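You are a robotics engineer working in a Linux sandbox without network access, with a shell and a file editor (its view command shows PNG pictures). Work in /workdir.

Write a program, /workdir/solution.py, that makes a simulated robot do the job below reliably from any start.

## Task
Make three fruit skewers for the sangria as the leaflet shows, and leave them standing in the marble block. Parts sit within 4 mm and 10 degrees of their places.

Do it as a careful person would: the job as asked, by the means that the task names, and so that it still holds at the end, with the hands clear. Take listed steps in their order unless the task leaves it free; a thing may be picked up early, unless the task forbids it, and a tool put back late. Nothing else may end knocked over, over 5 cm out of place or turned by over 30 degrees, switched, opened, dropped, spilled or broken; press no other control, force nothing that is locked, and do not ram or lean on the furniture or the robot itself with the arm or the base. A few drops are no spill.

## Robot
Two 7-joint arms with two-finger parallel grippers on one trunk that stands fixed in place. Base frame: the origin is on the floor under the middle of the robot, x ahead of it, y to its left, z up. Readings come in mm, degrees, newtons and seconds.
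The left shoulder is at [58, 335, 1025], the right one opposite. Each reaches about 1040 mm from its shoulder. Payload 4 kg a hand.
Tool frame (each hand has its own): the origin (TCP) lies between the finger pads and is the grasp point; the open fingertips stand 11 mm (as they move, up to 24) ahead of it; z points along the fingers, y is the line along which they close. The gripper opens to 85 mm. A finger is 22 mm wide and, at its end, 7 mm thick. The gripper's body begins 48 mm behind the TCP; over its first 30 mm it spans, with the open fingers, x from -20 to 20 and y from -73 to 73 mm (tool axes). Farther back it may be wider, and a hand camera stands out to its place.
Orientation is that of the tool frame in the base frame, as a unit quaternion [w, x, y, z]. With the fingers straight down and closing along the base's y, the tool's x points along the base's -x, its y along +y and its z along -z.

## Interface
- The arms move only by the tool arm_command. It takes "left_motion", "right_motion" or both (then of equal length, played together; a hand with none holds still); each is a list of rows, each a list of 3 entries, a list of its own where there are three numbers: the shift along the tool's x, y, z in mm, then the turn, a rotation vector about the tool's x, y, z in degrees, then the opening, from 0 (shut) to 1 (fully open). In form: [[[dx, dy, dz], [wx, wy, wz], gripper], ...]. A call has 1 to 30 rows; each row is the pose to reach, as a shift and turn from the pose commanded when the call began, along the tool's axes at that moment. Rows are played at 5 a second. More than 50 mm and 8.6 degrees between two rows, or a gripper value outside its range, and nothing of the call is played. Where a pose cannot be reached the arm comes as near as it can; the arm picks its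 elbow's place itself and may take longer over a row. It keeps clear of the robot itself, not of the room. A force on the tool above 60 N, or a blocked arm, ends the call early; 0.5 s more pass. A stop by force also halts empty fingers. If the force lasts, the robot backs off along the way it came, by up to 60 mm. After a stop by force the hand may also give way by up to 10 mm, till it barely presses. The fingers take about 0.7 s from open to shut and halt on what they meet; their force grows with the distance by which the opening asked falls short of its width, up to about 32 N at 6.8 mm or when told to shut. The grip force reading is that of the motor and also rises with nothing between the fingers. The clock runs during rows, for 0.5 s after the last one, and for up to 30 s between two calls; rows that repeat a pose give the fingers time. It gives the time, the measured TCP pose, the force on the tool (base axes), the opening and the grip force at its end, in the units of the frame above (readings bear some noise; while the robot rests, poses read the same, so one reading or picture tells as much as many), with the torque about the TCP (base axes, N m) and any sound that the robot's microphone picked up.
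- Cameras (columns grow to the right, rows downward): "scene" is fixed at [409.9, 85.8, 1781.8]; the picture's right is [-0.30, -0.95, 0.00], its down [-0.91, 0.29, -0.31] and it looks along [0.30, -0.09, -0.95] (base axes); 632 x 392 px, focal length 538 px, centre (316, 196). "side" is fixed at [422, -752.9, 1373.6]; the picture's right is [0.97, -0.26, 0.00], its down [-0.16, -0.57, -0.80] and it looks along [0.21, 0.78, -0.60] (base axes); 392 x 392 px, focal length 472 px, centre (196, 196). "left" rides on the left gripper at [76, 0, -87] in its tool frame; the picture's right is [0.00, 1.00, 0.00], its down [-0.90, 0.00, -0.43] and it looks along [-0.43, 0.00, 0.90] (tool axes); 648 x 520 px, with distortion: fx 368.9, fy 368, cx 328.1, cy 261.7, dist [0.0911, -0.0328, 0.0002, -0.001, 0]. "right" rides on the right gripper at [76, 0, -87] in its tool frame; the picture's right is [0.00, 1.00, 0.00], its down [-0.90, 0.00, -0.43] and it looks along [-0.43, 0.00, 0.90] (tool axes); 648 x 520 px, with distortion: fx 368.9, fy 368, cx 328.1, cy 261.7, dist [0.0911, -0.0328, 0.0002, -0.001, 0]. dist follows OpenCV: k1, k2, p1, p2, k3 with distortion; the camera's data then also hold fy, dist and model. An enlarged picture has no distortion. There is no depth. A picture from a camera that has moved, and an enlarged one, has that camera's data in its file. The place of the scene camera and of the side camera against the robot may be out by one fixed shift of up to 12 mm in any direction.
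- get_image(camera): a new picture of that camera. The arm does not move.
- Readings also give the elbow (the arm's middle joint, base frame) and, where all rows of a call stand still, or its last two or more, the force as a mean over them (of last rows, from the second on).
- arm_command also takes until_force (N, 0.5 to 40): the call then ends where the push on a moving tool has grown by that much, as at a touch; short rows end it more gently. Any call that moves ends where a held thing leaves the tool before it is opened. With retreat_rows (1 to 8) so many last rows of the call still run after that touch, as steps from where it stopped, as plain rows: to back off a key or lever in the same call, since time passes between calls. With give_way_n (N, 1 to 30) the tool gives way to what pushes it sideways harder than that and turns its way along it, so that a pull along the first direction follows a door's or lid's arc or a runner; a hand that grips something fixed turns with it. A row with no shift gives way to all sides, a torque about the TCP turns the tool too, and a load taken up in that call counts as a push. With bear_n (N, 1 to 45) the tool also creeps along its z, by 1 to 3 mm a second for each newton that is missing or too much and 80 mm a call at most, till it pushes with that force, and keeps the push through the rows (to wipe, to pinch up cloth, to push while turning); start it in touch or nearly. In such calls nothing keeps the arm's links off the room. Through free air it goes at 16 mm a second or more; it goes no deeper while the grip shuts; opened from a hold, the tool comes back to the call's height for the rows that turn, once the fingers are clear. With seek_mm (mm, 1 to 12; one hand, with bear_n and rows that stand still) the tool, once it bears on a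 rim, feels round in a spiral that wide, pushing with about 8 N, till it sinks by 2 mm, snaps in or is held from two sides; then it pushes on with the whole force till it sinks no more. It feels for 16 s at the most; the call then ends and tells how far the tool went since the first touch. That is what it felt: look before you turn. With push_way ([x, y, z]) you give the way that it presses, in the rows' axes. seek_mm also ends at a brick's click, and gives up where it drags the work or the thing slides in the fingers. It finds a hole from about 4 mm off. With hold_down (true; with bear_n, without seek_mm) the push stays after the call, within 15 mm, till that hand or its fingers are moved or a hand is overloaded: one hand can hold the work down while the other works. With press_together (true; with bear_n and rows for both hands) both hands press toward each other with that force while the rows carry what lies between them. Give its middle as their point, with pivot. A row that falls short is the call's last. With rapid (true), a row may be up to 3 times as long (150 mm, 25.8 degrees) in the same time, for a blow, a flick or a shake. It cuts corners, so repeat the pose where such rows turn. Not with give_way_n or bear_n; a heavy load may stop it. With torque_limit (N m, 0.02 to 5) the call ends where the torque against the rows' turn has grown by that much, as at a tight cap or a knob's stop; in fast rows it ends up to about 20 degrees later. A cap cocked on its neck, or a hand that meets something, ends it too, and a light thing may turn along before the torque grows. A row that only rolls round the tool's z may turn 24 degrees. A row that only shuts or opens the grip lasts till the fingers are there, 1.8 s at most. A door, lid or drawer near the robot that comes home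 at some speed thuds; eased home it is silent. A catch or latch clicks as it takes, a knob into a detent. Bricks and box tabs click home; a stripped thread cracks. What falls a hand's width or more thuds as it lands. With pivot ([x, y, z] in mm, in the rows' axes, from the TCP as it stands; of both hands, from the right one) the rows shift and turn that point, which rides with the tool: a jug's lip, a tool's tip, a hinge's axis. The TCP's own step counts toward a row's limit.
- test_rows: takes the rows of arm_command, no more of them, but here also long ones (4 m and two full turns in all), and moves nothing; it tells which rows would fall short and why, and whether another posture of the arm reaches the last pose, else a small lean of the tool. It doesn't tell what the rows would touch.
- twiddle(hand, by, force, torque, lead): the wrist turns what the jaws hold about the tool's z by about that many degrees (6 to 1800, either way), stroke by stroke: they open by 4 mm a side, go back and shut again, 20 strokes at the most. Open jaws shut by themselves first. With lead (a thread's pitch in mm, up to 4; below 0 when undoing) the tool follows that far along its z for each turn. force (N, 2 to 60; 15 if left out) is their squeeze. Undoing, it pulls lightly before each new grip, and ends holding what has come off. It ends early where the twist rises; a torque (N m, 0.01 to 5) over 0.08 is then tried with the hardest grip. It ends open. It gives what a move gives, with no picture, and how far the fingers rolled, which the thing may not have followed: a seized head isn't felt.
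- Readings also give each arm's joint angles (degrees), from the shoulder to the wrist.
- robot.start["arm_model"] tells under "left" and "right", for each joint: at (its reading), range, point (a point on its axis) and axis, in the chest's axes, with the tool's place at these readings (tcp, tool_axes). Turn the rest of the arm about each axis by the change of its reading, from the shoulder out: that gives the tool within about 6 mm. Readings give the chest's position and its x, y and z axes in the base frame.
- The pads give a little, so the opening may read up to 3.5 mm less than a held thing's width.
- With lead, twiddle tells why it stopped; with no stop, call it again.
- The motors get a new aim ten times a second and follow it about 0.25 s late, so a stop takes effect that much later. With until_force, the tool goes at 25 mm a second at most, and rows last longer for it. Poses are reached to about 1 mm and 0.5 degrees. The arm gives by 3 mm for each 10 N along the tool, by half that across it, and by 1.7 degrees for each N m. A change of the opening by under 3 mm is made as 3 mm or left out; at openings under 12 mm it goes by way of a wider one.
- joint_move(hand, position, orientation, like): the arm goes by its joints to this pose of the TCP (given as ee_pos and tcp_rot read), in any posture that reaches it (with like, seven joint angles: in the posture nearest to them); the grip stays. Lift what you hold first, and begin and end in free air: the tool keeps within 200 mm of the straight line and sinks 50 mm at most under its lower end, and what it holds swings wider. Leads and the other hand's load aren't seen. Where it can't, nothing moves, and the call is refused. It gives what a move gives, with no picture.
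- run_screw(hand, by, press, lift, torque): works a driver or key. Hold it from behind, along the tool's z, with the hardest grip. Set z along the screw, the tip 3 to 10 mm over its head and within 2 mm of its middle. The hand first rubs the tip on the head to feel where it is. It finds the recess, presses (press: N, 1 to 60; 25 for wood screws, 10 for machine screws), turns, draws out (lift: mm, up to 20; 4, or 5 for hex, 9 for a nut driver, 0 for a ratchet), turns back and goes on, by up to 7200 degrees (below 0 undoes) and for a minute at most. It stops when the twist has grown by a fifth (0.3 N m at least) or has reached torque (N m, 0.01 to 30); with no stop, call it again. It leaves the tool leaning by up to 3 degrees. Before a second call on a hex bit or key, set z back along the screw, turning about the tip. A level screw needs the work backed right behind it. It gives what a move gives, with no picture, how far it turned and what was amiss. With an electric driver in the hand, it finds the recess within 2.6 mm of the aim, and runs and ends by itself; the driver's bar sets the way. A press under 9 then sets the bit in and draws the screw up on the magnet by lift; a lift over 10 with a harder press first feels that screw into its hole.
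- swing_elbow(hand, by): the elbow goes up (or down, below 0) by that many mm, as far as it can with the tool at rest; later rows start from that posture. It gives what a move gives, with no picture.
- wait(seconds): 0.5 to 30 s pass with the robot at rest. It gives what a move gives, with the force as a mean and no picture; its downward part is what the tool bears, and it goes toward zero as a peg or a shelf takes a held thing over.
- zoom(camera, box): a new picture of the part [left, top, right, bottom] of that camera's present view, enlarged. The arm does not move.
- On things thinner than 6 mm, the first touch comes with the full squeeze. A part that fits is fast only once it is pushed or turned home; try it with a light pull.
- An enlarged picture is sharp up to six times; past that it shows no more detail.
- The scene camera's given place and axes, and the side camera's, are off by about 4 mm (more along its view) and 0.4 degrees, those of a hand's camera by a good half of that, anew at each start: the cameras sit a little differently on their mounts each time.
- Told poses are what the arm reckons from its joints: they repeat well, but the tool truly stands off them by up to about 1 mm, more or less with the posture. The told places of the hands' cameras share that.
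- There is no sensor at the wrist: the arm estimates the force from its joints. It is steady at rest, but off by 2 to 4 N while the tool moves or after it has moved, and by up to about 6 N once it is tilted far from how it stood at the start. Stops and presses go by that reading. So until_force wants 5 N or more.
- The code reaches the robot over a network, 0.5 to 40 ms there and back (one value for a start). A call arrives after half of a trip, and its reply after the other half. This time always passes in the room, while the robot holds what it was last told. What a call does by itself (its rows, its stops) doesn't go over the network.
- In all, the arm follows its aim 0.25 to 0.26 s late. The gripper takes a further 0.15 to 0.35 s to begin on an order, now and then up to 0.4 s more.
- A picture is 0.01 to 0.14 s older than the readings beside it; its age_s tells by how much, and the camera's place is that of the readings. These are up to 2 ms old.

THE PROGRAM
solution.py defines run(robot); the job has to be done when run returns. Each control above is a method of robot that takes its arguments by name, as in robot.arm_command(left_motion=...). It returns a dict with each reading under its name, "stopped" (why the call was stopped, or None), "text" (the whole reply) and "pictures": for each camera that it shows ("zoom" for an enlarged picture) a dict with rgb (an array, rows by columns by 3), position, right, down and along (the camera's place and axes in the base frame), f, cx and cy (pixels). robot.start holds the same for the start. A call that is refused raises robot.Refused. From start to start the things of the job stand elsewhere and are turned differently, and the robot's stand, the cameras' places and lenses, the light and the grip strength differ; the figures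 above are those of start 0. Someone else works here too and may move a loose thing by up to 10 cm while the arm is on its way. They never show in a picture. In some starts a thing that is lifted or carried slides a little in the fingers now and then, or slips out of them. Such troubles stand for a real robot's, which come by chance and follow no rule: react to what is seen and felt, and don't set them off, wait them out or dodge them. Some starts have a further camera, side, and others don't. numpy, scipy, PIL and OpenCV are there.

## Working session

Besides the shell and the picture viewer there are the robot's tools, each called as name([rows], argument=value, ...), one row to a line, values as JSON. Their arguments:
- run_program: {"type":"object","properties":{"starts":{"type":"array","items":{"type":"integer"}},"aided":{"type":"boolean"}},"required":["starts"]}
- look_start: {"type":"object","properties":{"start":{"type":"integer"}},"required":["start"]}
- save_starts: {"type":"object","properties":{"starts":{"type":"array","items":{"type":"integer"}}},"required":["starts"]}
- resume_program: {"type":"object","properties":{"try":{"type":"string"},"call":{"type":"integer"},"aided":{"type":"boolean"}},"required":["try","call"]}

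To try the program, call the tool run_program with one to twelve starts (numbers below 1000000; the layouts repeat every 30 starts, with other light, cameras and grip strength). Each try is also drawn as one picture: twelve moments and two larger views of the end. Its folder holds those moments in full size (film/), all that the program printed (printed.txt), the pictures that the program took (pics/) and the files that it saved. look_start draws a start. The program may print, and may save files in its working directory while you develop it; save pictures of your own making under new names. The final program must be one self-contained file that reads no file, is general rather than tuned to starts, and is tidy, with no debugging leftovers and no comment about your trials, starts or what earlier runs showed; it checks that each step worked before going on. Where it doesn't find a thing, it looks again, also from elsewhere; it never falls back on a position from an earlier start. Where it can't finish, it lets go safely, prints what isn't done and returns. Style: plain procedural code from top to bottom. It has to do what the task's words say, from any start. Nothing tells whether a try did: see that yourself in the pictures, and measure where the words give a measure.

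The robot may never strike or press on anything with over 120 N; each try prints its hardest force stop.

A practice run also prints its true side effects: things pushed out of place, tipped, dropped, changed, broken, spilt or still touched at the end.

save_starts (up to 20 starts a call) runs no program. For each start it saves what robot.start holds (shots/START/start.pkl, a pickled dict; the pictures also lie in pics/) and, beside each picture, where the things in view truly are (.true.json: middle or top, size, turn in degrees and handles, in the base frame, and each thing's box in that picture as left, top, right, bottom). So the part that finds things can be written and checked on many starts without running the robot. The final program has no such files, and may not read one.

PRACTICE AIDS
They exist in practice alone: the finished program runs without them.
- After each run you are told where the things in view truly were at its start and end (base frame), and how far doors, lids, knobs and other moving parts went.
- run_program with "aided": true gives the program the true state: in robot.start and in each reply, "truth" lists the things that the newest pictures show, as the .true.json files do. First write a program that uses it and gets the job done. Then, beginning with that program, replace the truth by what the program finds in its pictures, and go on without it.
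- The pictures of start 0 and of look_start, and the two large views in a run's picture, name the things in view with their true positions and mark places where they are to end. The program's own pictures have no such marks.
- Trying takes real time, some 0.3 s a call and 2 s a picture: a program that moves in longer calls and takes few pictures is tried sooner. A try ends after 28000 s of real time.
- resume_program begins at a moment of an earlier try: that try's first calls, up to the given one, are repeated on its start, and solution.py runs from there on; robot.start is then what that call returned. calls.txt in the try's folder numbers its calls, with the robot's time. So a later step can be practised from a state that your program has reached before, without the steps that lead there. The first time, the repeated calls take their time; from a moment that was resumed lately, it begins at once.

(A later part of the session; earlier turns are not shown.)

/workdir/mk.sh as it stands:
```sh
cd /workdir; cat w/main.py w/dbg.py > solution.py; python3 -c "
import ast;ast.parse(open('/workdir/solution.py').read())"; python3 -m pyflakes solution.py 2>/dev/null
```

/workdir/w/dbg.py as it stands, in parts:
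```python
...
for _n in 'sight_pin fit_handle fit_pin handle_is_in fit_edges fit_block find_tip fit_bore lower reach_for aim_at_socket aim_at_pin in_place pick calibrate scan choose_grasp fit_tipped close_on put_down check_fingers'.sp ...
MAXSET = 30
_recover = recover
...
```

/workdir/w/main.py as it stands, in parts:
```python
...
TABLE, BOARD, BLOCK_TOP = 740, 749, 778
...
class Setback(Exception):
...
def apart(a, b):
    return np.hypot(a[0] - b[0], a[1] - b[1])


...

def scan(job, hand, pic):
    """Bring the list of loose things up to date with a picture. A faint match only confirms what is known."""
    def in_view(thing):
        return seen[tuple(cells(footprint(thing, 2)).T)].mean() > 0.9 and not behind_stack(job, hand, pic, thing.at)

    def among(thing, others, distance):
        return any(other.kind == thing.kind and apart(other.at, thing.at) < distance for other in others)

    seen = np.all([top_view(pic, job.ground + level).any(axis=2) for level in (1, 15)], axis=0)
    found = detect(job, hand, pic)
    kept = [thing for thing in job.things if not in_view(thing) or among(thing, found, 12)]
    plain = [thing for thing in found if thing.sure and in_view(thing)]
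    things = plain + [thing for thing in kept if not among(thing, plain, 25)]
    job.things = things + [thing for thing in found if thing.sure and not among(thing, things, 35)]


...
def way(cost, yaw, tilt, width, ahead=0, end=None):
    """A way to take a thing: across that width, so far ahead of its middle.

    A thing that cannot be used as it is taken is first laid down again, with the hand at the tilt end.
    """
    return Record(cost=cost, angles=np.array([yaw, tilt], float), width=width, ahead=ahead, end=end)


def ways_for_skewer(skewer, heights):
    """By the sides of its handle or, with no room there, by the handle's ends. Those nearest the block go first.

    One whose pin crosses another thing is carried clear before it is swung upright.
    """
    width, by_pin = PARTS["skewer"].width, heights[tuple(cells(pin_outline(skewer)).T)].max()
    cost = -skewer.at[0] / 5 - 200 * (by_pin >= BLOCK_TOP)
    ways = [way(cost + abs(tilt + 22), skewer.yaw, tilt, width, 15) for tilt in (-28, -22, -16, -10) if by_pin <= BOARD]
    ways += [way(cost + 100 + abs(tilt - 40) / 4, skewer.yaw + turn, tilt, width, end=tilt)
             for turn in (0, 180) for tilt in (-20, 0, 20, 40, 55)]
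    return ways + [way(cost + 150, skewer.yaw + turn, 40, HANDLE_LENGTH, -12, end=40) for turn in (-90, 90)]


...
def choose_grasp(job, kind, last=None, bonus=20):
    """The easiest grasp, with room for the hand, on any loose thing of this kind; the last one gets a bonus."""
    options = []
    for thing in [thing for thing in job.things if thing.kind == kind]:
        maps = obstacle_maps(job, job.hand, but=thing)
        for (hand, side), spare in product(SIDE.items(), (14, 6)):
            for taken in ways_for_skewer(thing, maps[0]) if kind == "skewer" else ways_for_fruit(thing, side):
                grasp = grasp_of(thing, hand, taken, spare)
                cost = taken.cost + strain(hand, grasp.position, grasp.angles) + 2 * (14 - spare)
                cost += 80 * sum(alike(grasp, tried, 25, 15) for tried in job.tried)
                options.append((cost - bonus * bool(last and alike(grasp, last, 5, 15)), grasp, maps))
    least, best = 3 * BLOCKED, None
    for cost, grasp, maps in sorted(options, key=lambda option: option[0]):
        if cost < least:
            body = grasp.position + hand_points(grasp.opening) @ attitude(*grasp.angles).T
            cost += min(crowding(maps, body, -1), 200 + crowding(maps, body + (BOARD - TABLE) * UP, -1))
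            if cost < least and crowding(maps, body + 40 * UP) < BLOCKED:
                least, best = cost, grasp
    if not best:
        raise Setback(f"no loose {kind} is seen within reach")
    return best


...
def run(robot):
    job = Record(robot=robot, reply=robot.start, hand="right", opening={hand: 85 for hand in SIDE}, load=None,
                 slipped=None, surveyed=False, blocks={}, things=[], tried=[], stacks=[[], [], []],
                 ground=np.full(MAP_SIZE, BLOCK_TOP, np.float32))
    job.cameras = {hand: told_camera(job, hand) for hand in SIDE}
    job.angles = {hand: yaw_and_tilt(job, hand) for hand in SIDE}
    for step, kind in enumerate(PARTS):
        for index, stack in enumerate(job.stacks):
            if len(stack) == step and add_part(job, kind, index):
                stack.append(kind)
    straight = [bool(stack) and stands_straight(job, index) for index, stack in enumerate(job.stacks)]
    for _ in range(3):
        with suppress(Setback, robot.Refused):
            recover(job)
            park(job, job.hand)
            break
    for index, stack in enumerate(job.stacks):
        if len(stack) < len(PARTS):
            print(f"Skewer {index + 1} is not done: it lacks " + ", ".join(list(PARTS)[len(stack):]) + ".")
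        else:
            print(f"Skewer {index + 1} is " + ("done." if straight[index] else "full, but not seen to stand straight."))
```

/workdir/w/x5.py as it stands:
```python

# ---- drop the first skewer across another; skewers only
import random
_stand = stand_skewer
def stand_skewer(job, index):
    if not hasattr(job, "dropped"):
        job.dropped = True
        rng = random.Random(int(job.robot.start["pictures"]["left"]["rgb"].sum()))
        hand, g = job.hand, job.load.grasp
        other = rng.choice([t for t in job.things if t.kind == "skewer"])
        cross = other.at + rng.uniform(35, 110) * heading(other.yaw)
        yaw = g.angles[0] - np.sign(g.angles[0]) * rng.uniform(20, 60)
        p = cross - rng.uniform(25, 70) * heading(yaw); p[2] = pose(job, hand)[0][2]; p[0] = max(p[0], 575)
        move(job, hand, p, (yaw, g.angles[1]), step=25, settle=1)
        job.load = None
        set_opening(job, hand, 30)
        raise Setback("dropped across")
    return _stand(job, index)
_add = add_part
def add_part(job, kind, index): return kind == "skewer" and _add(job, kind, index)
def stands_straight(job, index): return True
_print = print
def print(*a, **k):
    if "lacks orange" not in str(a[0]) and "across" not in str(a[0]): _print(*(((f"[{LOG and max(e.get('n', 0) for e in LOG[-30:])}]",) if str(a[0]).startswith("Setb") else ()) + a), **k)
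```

View /workdir/w/o.png

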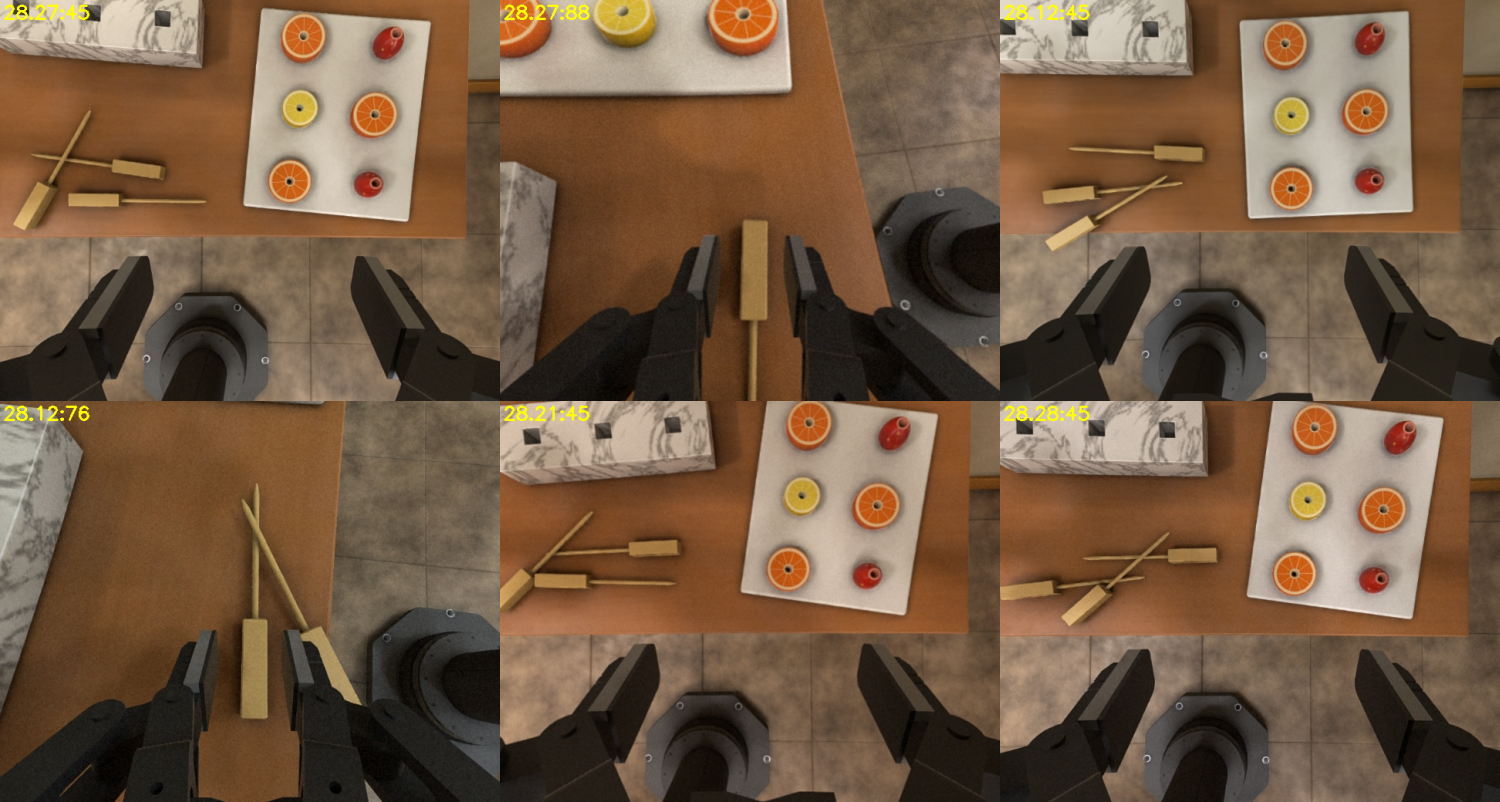

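```bash
cd /workdir; python3 - <<'E'
p='w/main.py'; s=open(p).read()
def rep(a,b):
    global s
    assert s.count(a)==1,(a,s.count(a)); s=s.replace(a,b)
rep('''    def among(thing, others, distance):
        return any(other.kind == thing.kind and apart(other.at, thing.at) < distance for other in others)

''','')
rep('''def scan(job, hand, pic):''','''def among(thing, others, distance):
    return any(other.kind == thing.kind and apart(other.at, thing.at) < distance for other in others)


def scan(job, hand, pic):''')
rep('''        scan(job, hand, pic)


def fit_handle''','''        scan(job, hand, pic)
    job.first_seen = job.first_seen or job.things


def fit_handle''')
rep('''def ways_for_skewer(skewer, heights):''','''def ways_for_skewer(job, skewer, heights):''')
rep('''    One whose pin crosses another thing is carried clear before it is swung upright.
''','''    One whose pin crosses another thing is carried clear before it is swung upright. If it still lies
    where it was first seen, the other has fallen on it and has to go first.
''')
rep('''    cost = -skewer.at[0] / 5 - 200 * (by_pin >= BLOCK_TOP)
    ways = [way(cost + abs(tilt + 22), skewer.yaw, tilt, width, 15) for tilt in (-28, -22, -16, -10) if by_pin <= BOARD]
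''','''    free = by_pin <= BOARD
    cost = -skewer.at[0] / 5 - 200 * (by_pin >= BLOCK_TOP) + 250 * (not free and among(skewer, job.first_seen, 15))
    ways = [way(cost + abs(tilt + 22), skewer.yaw, tilt, width, 15) for tilt in (-28, -22, -16, -10) if free]
''')
rep("ways_for_skewer(thing, maps[0]) if","ways_for_skewer(job, thing, maps[0]) if")
rep("things=[], tried=[], stacks=[[], [], []],\n","things=[], first_seen=[], tried=[], stacks=[[], [], []],\n")
open(p,'w').write(s)
E
awk 'length>120{print FNR": "length}' w/main.py; python3 -m py_compile w/main.py
sed -i 's/^MAXSET = 30/MAXSET = 30/' w/dbg.py; grep -q MAXSET w/x5.py || echo "MAXSET = 7" >> w/x5.py; sh mk.sh; cat w/x5.py >> solution.py
```

```text
(no output)
```

run_program(starts=[27,12,21,28,3,15], aided=true)

```text
start 27: the program ran to its end; ended at 266 s after 152 calls; force stops 0; side effects: none; picture: runs/029_start27/film.png
truly, at the start (base frame, mm): marble block middle [784.0, 12.0, 759.0], turned -93.0 degrees; bamboo skewer middle [572.0, -27.0, 748.0], turned 89.0 degrees; orange wheel middle [772.0, -230.0, 755.0], turned 36.0 degrees; melon ball middle [594.0, 309.0, 761.0], turned 157.0 degrees; lemon wheel middle [765.0, 313.0, 755.0], turned -14.0 degrees; cored strawberry middle [593.0, -311.0, 764.0], turned -115.0 degrees; bamboo skewer middle [617.0, 26.0, 748.0], turned -95.0 degrees; orange wheel middle [597.0, -215.0, 755.0], turned -15.0 degrees; melon ball middle [677.0, 312.0, 761.0], turned -37.0 degrees; lemon wheel middle [681.0, 214.0, 755.0], turned -80.0 degrees; cored strawberry middle [598.0, 216.0, 764.0], turned 137.0 degrees; bamboo skewer middle [665.0, 52.0, 748.0], turned 90.0 degrees; orange wheel middle [678.0, -317.0, 755.0], turned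 -30.0 degrees; melon ball middle [767.0, 220.0, 761.0], turned 109.0 degrees; lemon wheel middle [687.0, -226.0, 755.0], turned 73.0 degrees; cored strawberry middle [762.0, -331.0, 764.0], turned -119.0 degrees
truly, at the end (base frame, mm): marble block middle [784.0, 12.0, 759.0], turned -93.0 degrees; bamboo skewer middle [788.0, 91.0, 840.0], turned -3.0 degrees; orange wheel middle [772.0, -230.0, 755.0], turned 36.0 degrees; melon ball middle [594.0, 309.0, 761.0], turned 157.0 degrees; lemon wheel middle [765.0, 313.0, 755.0], turned -14.0 degrees; cored strawberry middle [593.0, -311.0, 764.0], turned -115.0 degrees; bamboo skewer middle [781.0, -65.0, 840.0], turned -3.0 degrees; orange wheel middle [597.0, -215.0, 755.0], turned -15.0 degrees; melon ball middle [677.0, 312.0, 761.0], turned -37.0 degrees; lemon wheel middle [681.0, 214.0, 755.0], turned -80.0 degrees; cored strawberry middle [598.0, 216.0, 764.0], turned 137.0 degrees; bamboo skewer middle [784.0, 12.0, 840.0], turned -3.0 degrees; orange wheel middle [678.0, -317.0, 755.0], turned -30.0 degrees; melon ball middle [767.0, 220.0, 761.0], turned 109.0 degrees; lemon wheel middle [687.0, -226.0, 755.0], turned 73.0 degrees; cored strawberry middle [762.0, -331.0, 764.0], turned -119.0 degrees
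calls 152 real 195

start 12: the program ran to its end; ended at 245 s after 146 calls; force stops 0; side effects: none; picture: runs/029_start12/film.png
truly, at the start (base frame, mm): marble block middle [761.0, 20.0, 759.0], turned -89.0 degrees; bamboo skewer middle [580.0, -1.0, 748.0], turned 97.0 degrees; orange wheel middle [757.0, -213.0, 755.0], turned 43.0 degrees; melon ball middle [611.0, 336.0, 761.0], turned 156.0 degrees; lemon wheel middle [783.0, 336.0, 755.0], turned -15.0 degrees; cored strawberry middle [591.0, -317.0, 764.0], turned -107.0 degrees; bamboo skewer middle [629.0, -28.0, 748.0], turned -92.0 degrees; orange wheel middle [582.0, -222.0, 755.0], turned -7.0 degrees; melon ball middle [694.0, 338.0, 761.0], turned -38.0 degrees; lemon wheel middle [697.0, 239.0, 755.0], turned -81.0 degrees; cored strawberry middle [613.0, 243.0, 764.0], turned 135.0 degrees; bamboo skewer middle [676.0, 10.0, 748.0], turned 91.0 degrees; orange wheel middle [676.0, -312.0, 755.0], turned -22.0 degrees; melon ball middle [783.0, 243.0, 761.0], turned 108.0 degrees; lemon wheel middle [672.0, -221.0, 755.0], turned 81.0 degrees; cored strawberry middle [761.0, -314.0, 764.0], turned -112.0 degrees
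truly, at the end (base frame, mm): marble block middle [761.0, 20.0, 759.0], turned -89.0 degrees; bamboo skewer middle [762.0, -57.0, 840.0], turned 1.0 degrees; orange wheel middle [757.0, -213.0, 755.0], turned 43.0 degrees; melon ball middle [611.0, 336.0, 761.0], turned 156.0 degrees; lemon wheel middle [783.0, 336.0, 755.0], turned -15.0 degrees; cored strawberry middle [591.0, -317.0, 764.0], turned -107.0 degrees; bamboo skewer middle [760.0, 99.0, 840.0], turned 1.0 degrees; orange wheel middle [582.0, -222.0, 755.0], turned -7.0 degrees; melon ball middle [694.0, 338.0, 761.0], turned -38.0 degrees; lemon wheel middle [697.0, 239.0, 755.0], turned -81.0 degrees; cored strawberry middle [613.0, 243.0, 764.0], turned 135.0 degrees; bamboo skewer middle [762.0, 21.0, 840.0], turned 91.0 degrees; orange wheel middle [676.0, -312.0, 755.0], turned -22.0 degrees; melon ball middle [783.0, 243.0, 761.0], turned 108.0 degrees; lemon wheel middle [672.0, -221.0, 755.0], turned 81.0 degrees; cored strawberry middle [761.0, -314.0, 764.0], turned -112.0 degrees
calls 146 real 196

start 21: the program ran to its end; ended at 222 s after 126 calls; force stops 0; side effects: none; picture: runs/029_start21/film.png
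truly, at the start (base frame, mm): marble block middle [760.0, 0.0, 759.0], turned -84.0 degrees; bamboo skewer middle [592.0, 12.0, 748.0], turned 89.0 degrees; orange wheel middle [780.0, -236.0, 755.0], turned 33.0 degrees; melon ball middle [596.0, 323.0, 761.0], turned 158.0 degrees; lemon wheel middle [768.0, 332.0, 755.0], turned -12.0 degrees; cored strawberry middle [597.0, -307.0, 764.0], turned -118.0 degrees; bamboo skewer middle [631.0, 6.0, 748.0], turned -88.0 degrees; orange wheel middle [606.0, -212.0, 755.0], turned -18.0 degrees; melon ball middle [679.0, 329.0, 761.0], turned -36.0 degrees; lemon wheel middle [686.0, 231.0, 755.0], turned -78.0 degrees; cored strawberry middle [603.0, 231.0, 764.0], turned 138.0 degrees; bamboo skewer middle [680.0, -51.0, 748.0], turned 90.0 degrees; orange wheel middle [682.0, -318.0, 755.0], turned -33.0 degrees; melon ball middle [772.0, 239.0, 761.0], turned 111.0 degrees; lemon wheel middle [696.0, -228.0, 755.0], turned 70.0 degrees; cored strawberry middle [765.0, -336.0, 764.0], turned -123.0 degrees
truly, at the end (base frame, mm): marble block middle [760.0, 0.0, 759.0], turned -84.0 degrees; bamboo skewer middle [760.0, 0.0, 840.0], turned 6.0 degrees; orange wheel middle [780.0, -236.0, 755.0], turned 33.0 degrees; melon ball middle [596.0, 323.0, 761.0], turned 158.0 degrees; lemon wheel middle [768.0, 332.0, 755.0], turned -12.0 degrees; cored strawberry middle [597.0, -307.0, 764.0], turned -118.0 degrees; bamboo skewer middle [751.0, 77.0, 840.0], turned 6.0 degrees; orange wheel middle [606.0, -212.0, 755.0], turned -18.0 degrees; melon ball middle [679.0, 329.0, 761.0], turned -36.0 degrees; lemon wheel middle [686.0, 231.0, 755.0], turned -78.0 degrees; cored strawberry middle [603.0, 231.0,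 764.0], turned 138.0 degrees; bamboo skewer middle [767.0, -78.0, 840.0], turned 95.0 degrees; orange wheel middle [682.0, -318.0, 755.0], turned -33.0 degrees; melon ball middle [772.0, 239.0, 761.0], turned 111.0 degrees; lemon wheel middle [696.0, -228.0, 755.0], turned 70.0 degrees; cored strawberry middle [765.0, -336.0, 764.0], turned -123.0 degrees
calls 126 real 176

start 28: the program ran to its end; ended at 248 s after 141 calls; force stops 0; side effects: none; picture: runs/029_start28/film.png
truly, at the start (base frame, mm): marble block middle [764.0, 7.0, 759.0], turned -90.0 degrees; bamboo skewer middle [581.0, 49.0, 748.0], turned 90.0 degrees; orange wheel middle [778.0, -242.0, 755.0], turned 33.0 degrees; melon ball middle [596.0, 331.0, 761.0], turned 152.0 degrees; lemon wheel middle [767.0, 320.0, 755.0], turned -19.0 degrees; cored strawberry middle [596.0, -315.0, 764.0], turned -117.0 degrees; bamboo skewer middle [625.0, -40.0, 748.0], turned -88.0 degrees; orange wheel middle [603.0, -219.0, 755.0], turned -17.0 degrees; melon ball middle [679.0, 327.0, 761.0], turned -42.0 degrees; lemon wheel middle [675.0, 229.0, 755.0], turned -85.0 degrees; cored strawberry middle [592.0, 238.0, 764.0], turned 132.0 degrees; bamboo skewer middle [678.0, -2.0, 748.0], turned 91.0 degrees; orange wheel middle [680.0, -325.0, 755.0], turned -32.0 degrees; melon ball middle [761.0, 227.0, 761.0], turned 104.0 degrees; lemon wheel middle [693.0, -235.0, 755.0], turned 71.0 degrees; cored strawberry middle [763.0, -342.0, 764.0], turned -122.0 degrees
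truly, at the end (base frame, mm): marble block middle [764.0, 7.0, 759.0], turned -90.0 degrees; bamboo skewer middle [764.0, -71.0, 840.0], turned 0.0 degrees; orange wheel middle [778.0, -242.0, 755.0], turned 33.0 degrees; melon ball middle [596.0, 331.0, 761.0], turned 152.0 degrees; lemon wheel middle [767.0, 320.0, 755.0], turned -19.0 degrees; cored strawberry middle [596.0, -315.0, 764.0], turned -117.0 degrees; bamboo skewer middle [764.0, 7.0, 840.0], turned 0.0 degrees; orange wheel middle [603.0, -219.0, 755.0], turned -17.0 degrees; melon ball middle [679.0, 327.0, 761.0], turned -42.0 degrees; lemon wheel middle [675.0, 229.0, 755.0], turned -85.0 degrees; cored strawberry middle [592.0, 238.0, 764.0], turned 132.0 degrees; bamboo skewer middle [764.0, 86.0, 840.0], turned -90.0 degrees; orange wheel middle [680.0, -325.0, 755.0], turned -32.0 degrees; melon ball middle [761.0, 227.0, 761.0], turned 104.0 degrees; lemon wheel middle [693.0, -235.0, 755.0], turned 71.0 degrees; cored strawberry middle [763.0, -342.0, 764.0], turned -122.0 degrees
calls 141 real 181

start 3: the program ran to its end; ended at 265 s after 147 calls; force stops 0; side effects: none; picture: runs/029_start3/film.png
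truly, at the start (base frame, mm): marble block middle [782.0, -14.0, 759.0], turned -88.0 degrees; bamboo skewer middle [572.0, -17.0, 748.0], turned 103.0 degrees; orange wheel middle [763.0, -233.0, 755.0], turned 39.0 degrees; melon ball middle [605.0, 326.0, 761.0], turned 157.0 degrees; lemon wheel middle [777.0, 330.0, 755.0], turned -14.0 degrees; cored strawberry middle [589.0, -323.0, 764.0], turned -111.0 degrees; bamboo skewer middle [635.0, -43.0, 748.0], turned -92.0 degrees; orange wheel middle [588.0, -227.0, 755.0], turned -12.0 degrees; melon ball middle [689.0, 329.0, 761.0], turned -37.0 degrees; lemon wheel middle [693.0, 231.0, 755.0], turned -80.0 degrees; cored strawberry middle [610.0, 233.0, 764.0], turned 137.0 degrees; bamboo skewer middle [711.0, 48.0, 748.0], turned 91.0 degrees; orange wheel middle [674.0, -325.0, 755.0], turned -27.0 degrees; melon ball middle [779.0, 237.0, 761.0], turned 109.0 degrees; lemon wheel middle [678.0, -234.0, 755.0], turned 77.0 degrees; cored strawberry middle [759.0, -334.0, 764.0], turned -116.0 degrees
truly, at the end (base frame, mm): marble block middle [782.0, -14.0, 759.0], turned -88.0 degrees; bamboo skewer middle [784.0, -92.0, 840.0], turned 2.0 degrees; orange wheel middle [763.0, -233.0, 755.0], turned 39.0 degrees; melon ball middle [605.0, 326.0, 761.0], turned 157.0 degrees; lemon wheel middle [777.0, 330.0, 755.0], turned -14.0 degrees; cored strawberry middle [589.0, -323.0, 764.0], turned -111.0 degrees; bamboo skewer middle [782.0, -14.0, 840.0], turned -88.0 degrees; orange wheel middle [588.0, -227.0, 755.0], turned -12.0 degrees; melon ball middle [689.0, 329.0, 761.0], turned -37.0 degrees; lemon wheel middle [693.0, 231.0, 755.0], turned -80.0 degrees; cored strawberry middle [610.0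, 233.0, 764.0], turned 137.0 degrees; bamboo skewer middle [780.0, 64.0, 840.0], turned 2.0 degrees; orange wheel middle [674.0, -325.0, 755.0], turned -27.0 degrees; melon ball middle [779.0, 237.0, 761.0], turned 109.0 degrees; lemon wheel middle [678.0, -234.0, 755.0], turned 77.0 degrees; cored strawberry middle [759.0, -334.0, 764.0], turned -116.0 degrees
calls 147 real 190

start 15: the program ran to its end; ended at 248 s after 141 calls; force stops 0; side effects: none; picture: runs/029_start15/film.png
truly, at the start (base frame, mm): marble block middle [764.0, -23.0, 759.0], turned -78.0 degrees; bamboo skewer middle [574.0, 28.0, 748.0], turned 81.0 degrees; orange wheel middle [766.0, -244.0, 755.0], turned 41.0 degrees; melon ball middle [590.0, 336.0, 761.0], turned 160.0 degrees; lemon wheel middle [761.0, 348.0, 755.0], turned -11.0 degrees; cored strawberry middle [595.0, -340.0, 764.0], turned -110.0 degrees; bamboo skewer middle [625.0, -65.0, 748.0], turned -88.0 degrees; orange wheel middle [591.0, -244.0, 755.0], turned -10.0 degrees; melon ball middle [673.0, 343.0, 761.0], turned -34.0 degrees; lemon wheel middle [682.0, 245.0, 755.0], turned -77.0 degrees; cored strawberry middle [599.0, 243.0, 764.0], turned 140.0 degrees; bamboo skewer middle [671.0, 81.0, 748.0], turned 95.0 degrees; orange wheel middle [680.0, -339.0, 755.0], turned -25.0 degrees; melon ball middle [768.0, 256.0, 761.0], turned 112.0 degrees; lemon wheel middle [681.0, -248.0, 755.0], turned 78.0 degrees; cored strawberry middle [765.0, -345.0, 764.0], turned -114.0 degrees
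truly, at the end (base frame, mm): marble block middle [764.0, -23.0, 759.0], turned -78.0 degrees; bamboo skewer middle [780.0, -98.0, 840.0], turned 12.0 degrees; orange wheel middle [766.0, -244.0, 755.0], turned 41.0 degrees; melon ball middle [590.0, 336.0, 761.0], turned 160.0 degrees; lemon wheel middle [761.0, 348.0, 755.0], turned -11.0 degrees; cored strawberry middle [595.0, -340.0, 764.0], turned -110.0 degrees; bamboo skewer middle [764.0, -22.0, 840.0], turned 12.0 degrees; orange wheel middle [591.0, -244.0, 755.0], turned -10.0 degrees; melon ball middle [673.0, 343.0, 761.0], turned -34.0 degrees; lemon wheel middle [682.0, 245.0, 755.0], turned -77.0 degrees; cored strawberry middle [599.0, 243.0, 764.0], turned 140.0 degrees; bamboo skewer middle [748.0, 54.0, 840.0], turned 12.0 degrees; orange wheel middle [680.0, -339.0, 755.0], turned -25.0 degrees; melon ball middle [768.0, 256.0, 761.0], turned 112.0 degrees; lemon wheel middle [681.0, -248.0, 755.0], turned 78.0 degrees; cored strawberry middle [765.0, -345.0, 764.0], turned -114.0 degrees
calls 141 real 187
```

```bash
cd /workdir; cp w/main.py w/main_v5.py; cp w/main.py solution.py; diff w/main_v4.py solution.py
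```

```text
529a530,533
> def among(thing, others, distance):
>     return any(other.kind == thing.kind and apart(other.at, thing.at) < distance for other in others)
> 
> 
535,537d538
<     def among(thing, others, distance):
<         return any(other.kind == thing.kind and apart(other.at, thing.at) < distance for other in others)
< 
574a576
>     job.first_seen = job.first_seen or job.things
659,663c661,670
< def ways_for_skewer(job, skewer):
<     """By the sides of its handle or, with no room there, by the handle's ends. Those nearest the block go first."""
<     width, on_block = PARTS["skewer"].width, job.ground[tuple(cells(pin_outline(skewer)).T)].max() == BLOCK_TOP
<     cost = -skewer.at[0] / 5 - 200 * on_block
<     ways = [way(cost + abs(tilt + 22), skewer.yaw, tilt, width, 15) for tilt in (-28, -22, -16, -10) if not on_block]
---
> def ways_for_skewer(job, skewer, heights):
>     """By the sides of its handle or, with no room there, by the handle's ends. Those nearest the block go first.
> 
>     One whose pin crosses another thing is carried clear before it is swung upright. If it still lies
>     where it was first seen, the other has fallen on it and has to go first.
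>     """
>     width, by_pin = PARTS["skewer"].width, heights[tuple(cells(pin_outline(skewer)).T)].max()
>     free = by_pin <= BOARD
>     cost = -skewer.at[0] / 5 - 200 * (by_pin >= BLOCK_TOP) + 250 * (not free and among(skewer, job.first_seen, 15))
>     ways = [way(cost + abs(tilt + 22), skewer.yaw, tilt, width, 15) for tilt in (-28, -22, -16, -10) if free]
711,712c718,719
< def choose_grasp(job, kind, last=None):
<     """The easiest grasp, with room for the hand, on any loose thing of this kind; the last one while it will do."""
---
> def choose_grasp(job, kind, last=None, bonus=20):
>     """The easiest grasp, with room for the hand, on any loose thing of this kind; the last one gets a bonus."""
717c724
<             for taken in ways_for_skewer(job, thing) if kind == "skewer" else ways_for_fruit(thing, side):
---
>             for taken in ways_for_skewer(job, thing, maps[0]) if kind == "skewer" else ways_for_fruit(thing, side):
721c728
<                 options.append((cost - 20 * bool(last and alike(grasp, last, 5, 15)), grasp, maps))
---
>                 options.append((cost - bonus * bool(last and alike(grasp, last, 5, 15)), grasp, maps))
735c742,745
<     """Bring the open fingers round a thing of this kind, following it if it has been moved."""
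---
>     """Bring the open fingers round a thing of this kind, following it if it has been moved.
> 
>     Each view shows things a little differently, so a plan is given up less readily with every look.
>     """
737c747
<     for _ in range(8):
---
>     for looks in range(8):
747c757
<         grasp = choose_grasp(job, kind, planned)
---
>         grasp = choose_grasp(job, kind, planned, 20 + 50 * looks)
965c975,976
<     move(job, hand, position + 0.5 * UP)
---
>     with suppress(Setback):
>         move(job, hand, position + 0.5 * UP)
1061c1072
<                  slipped=None, surveyed=False, blocks={}, things=[], tried=[], stacks=[[], [], []],
---
>                  slipped=None, surveyed=False, blocks={}, things=[], first_seen=[], tried=[], stacks=[[], [], []],
```

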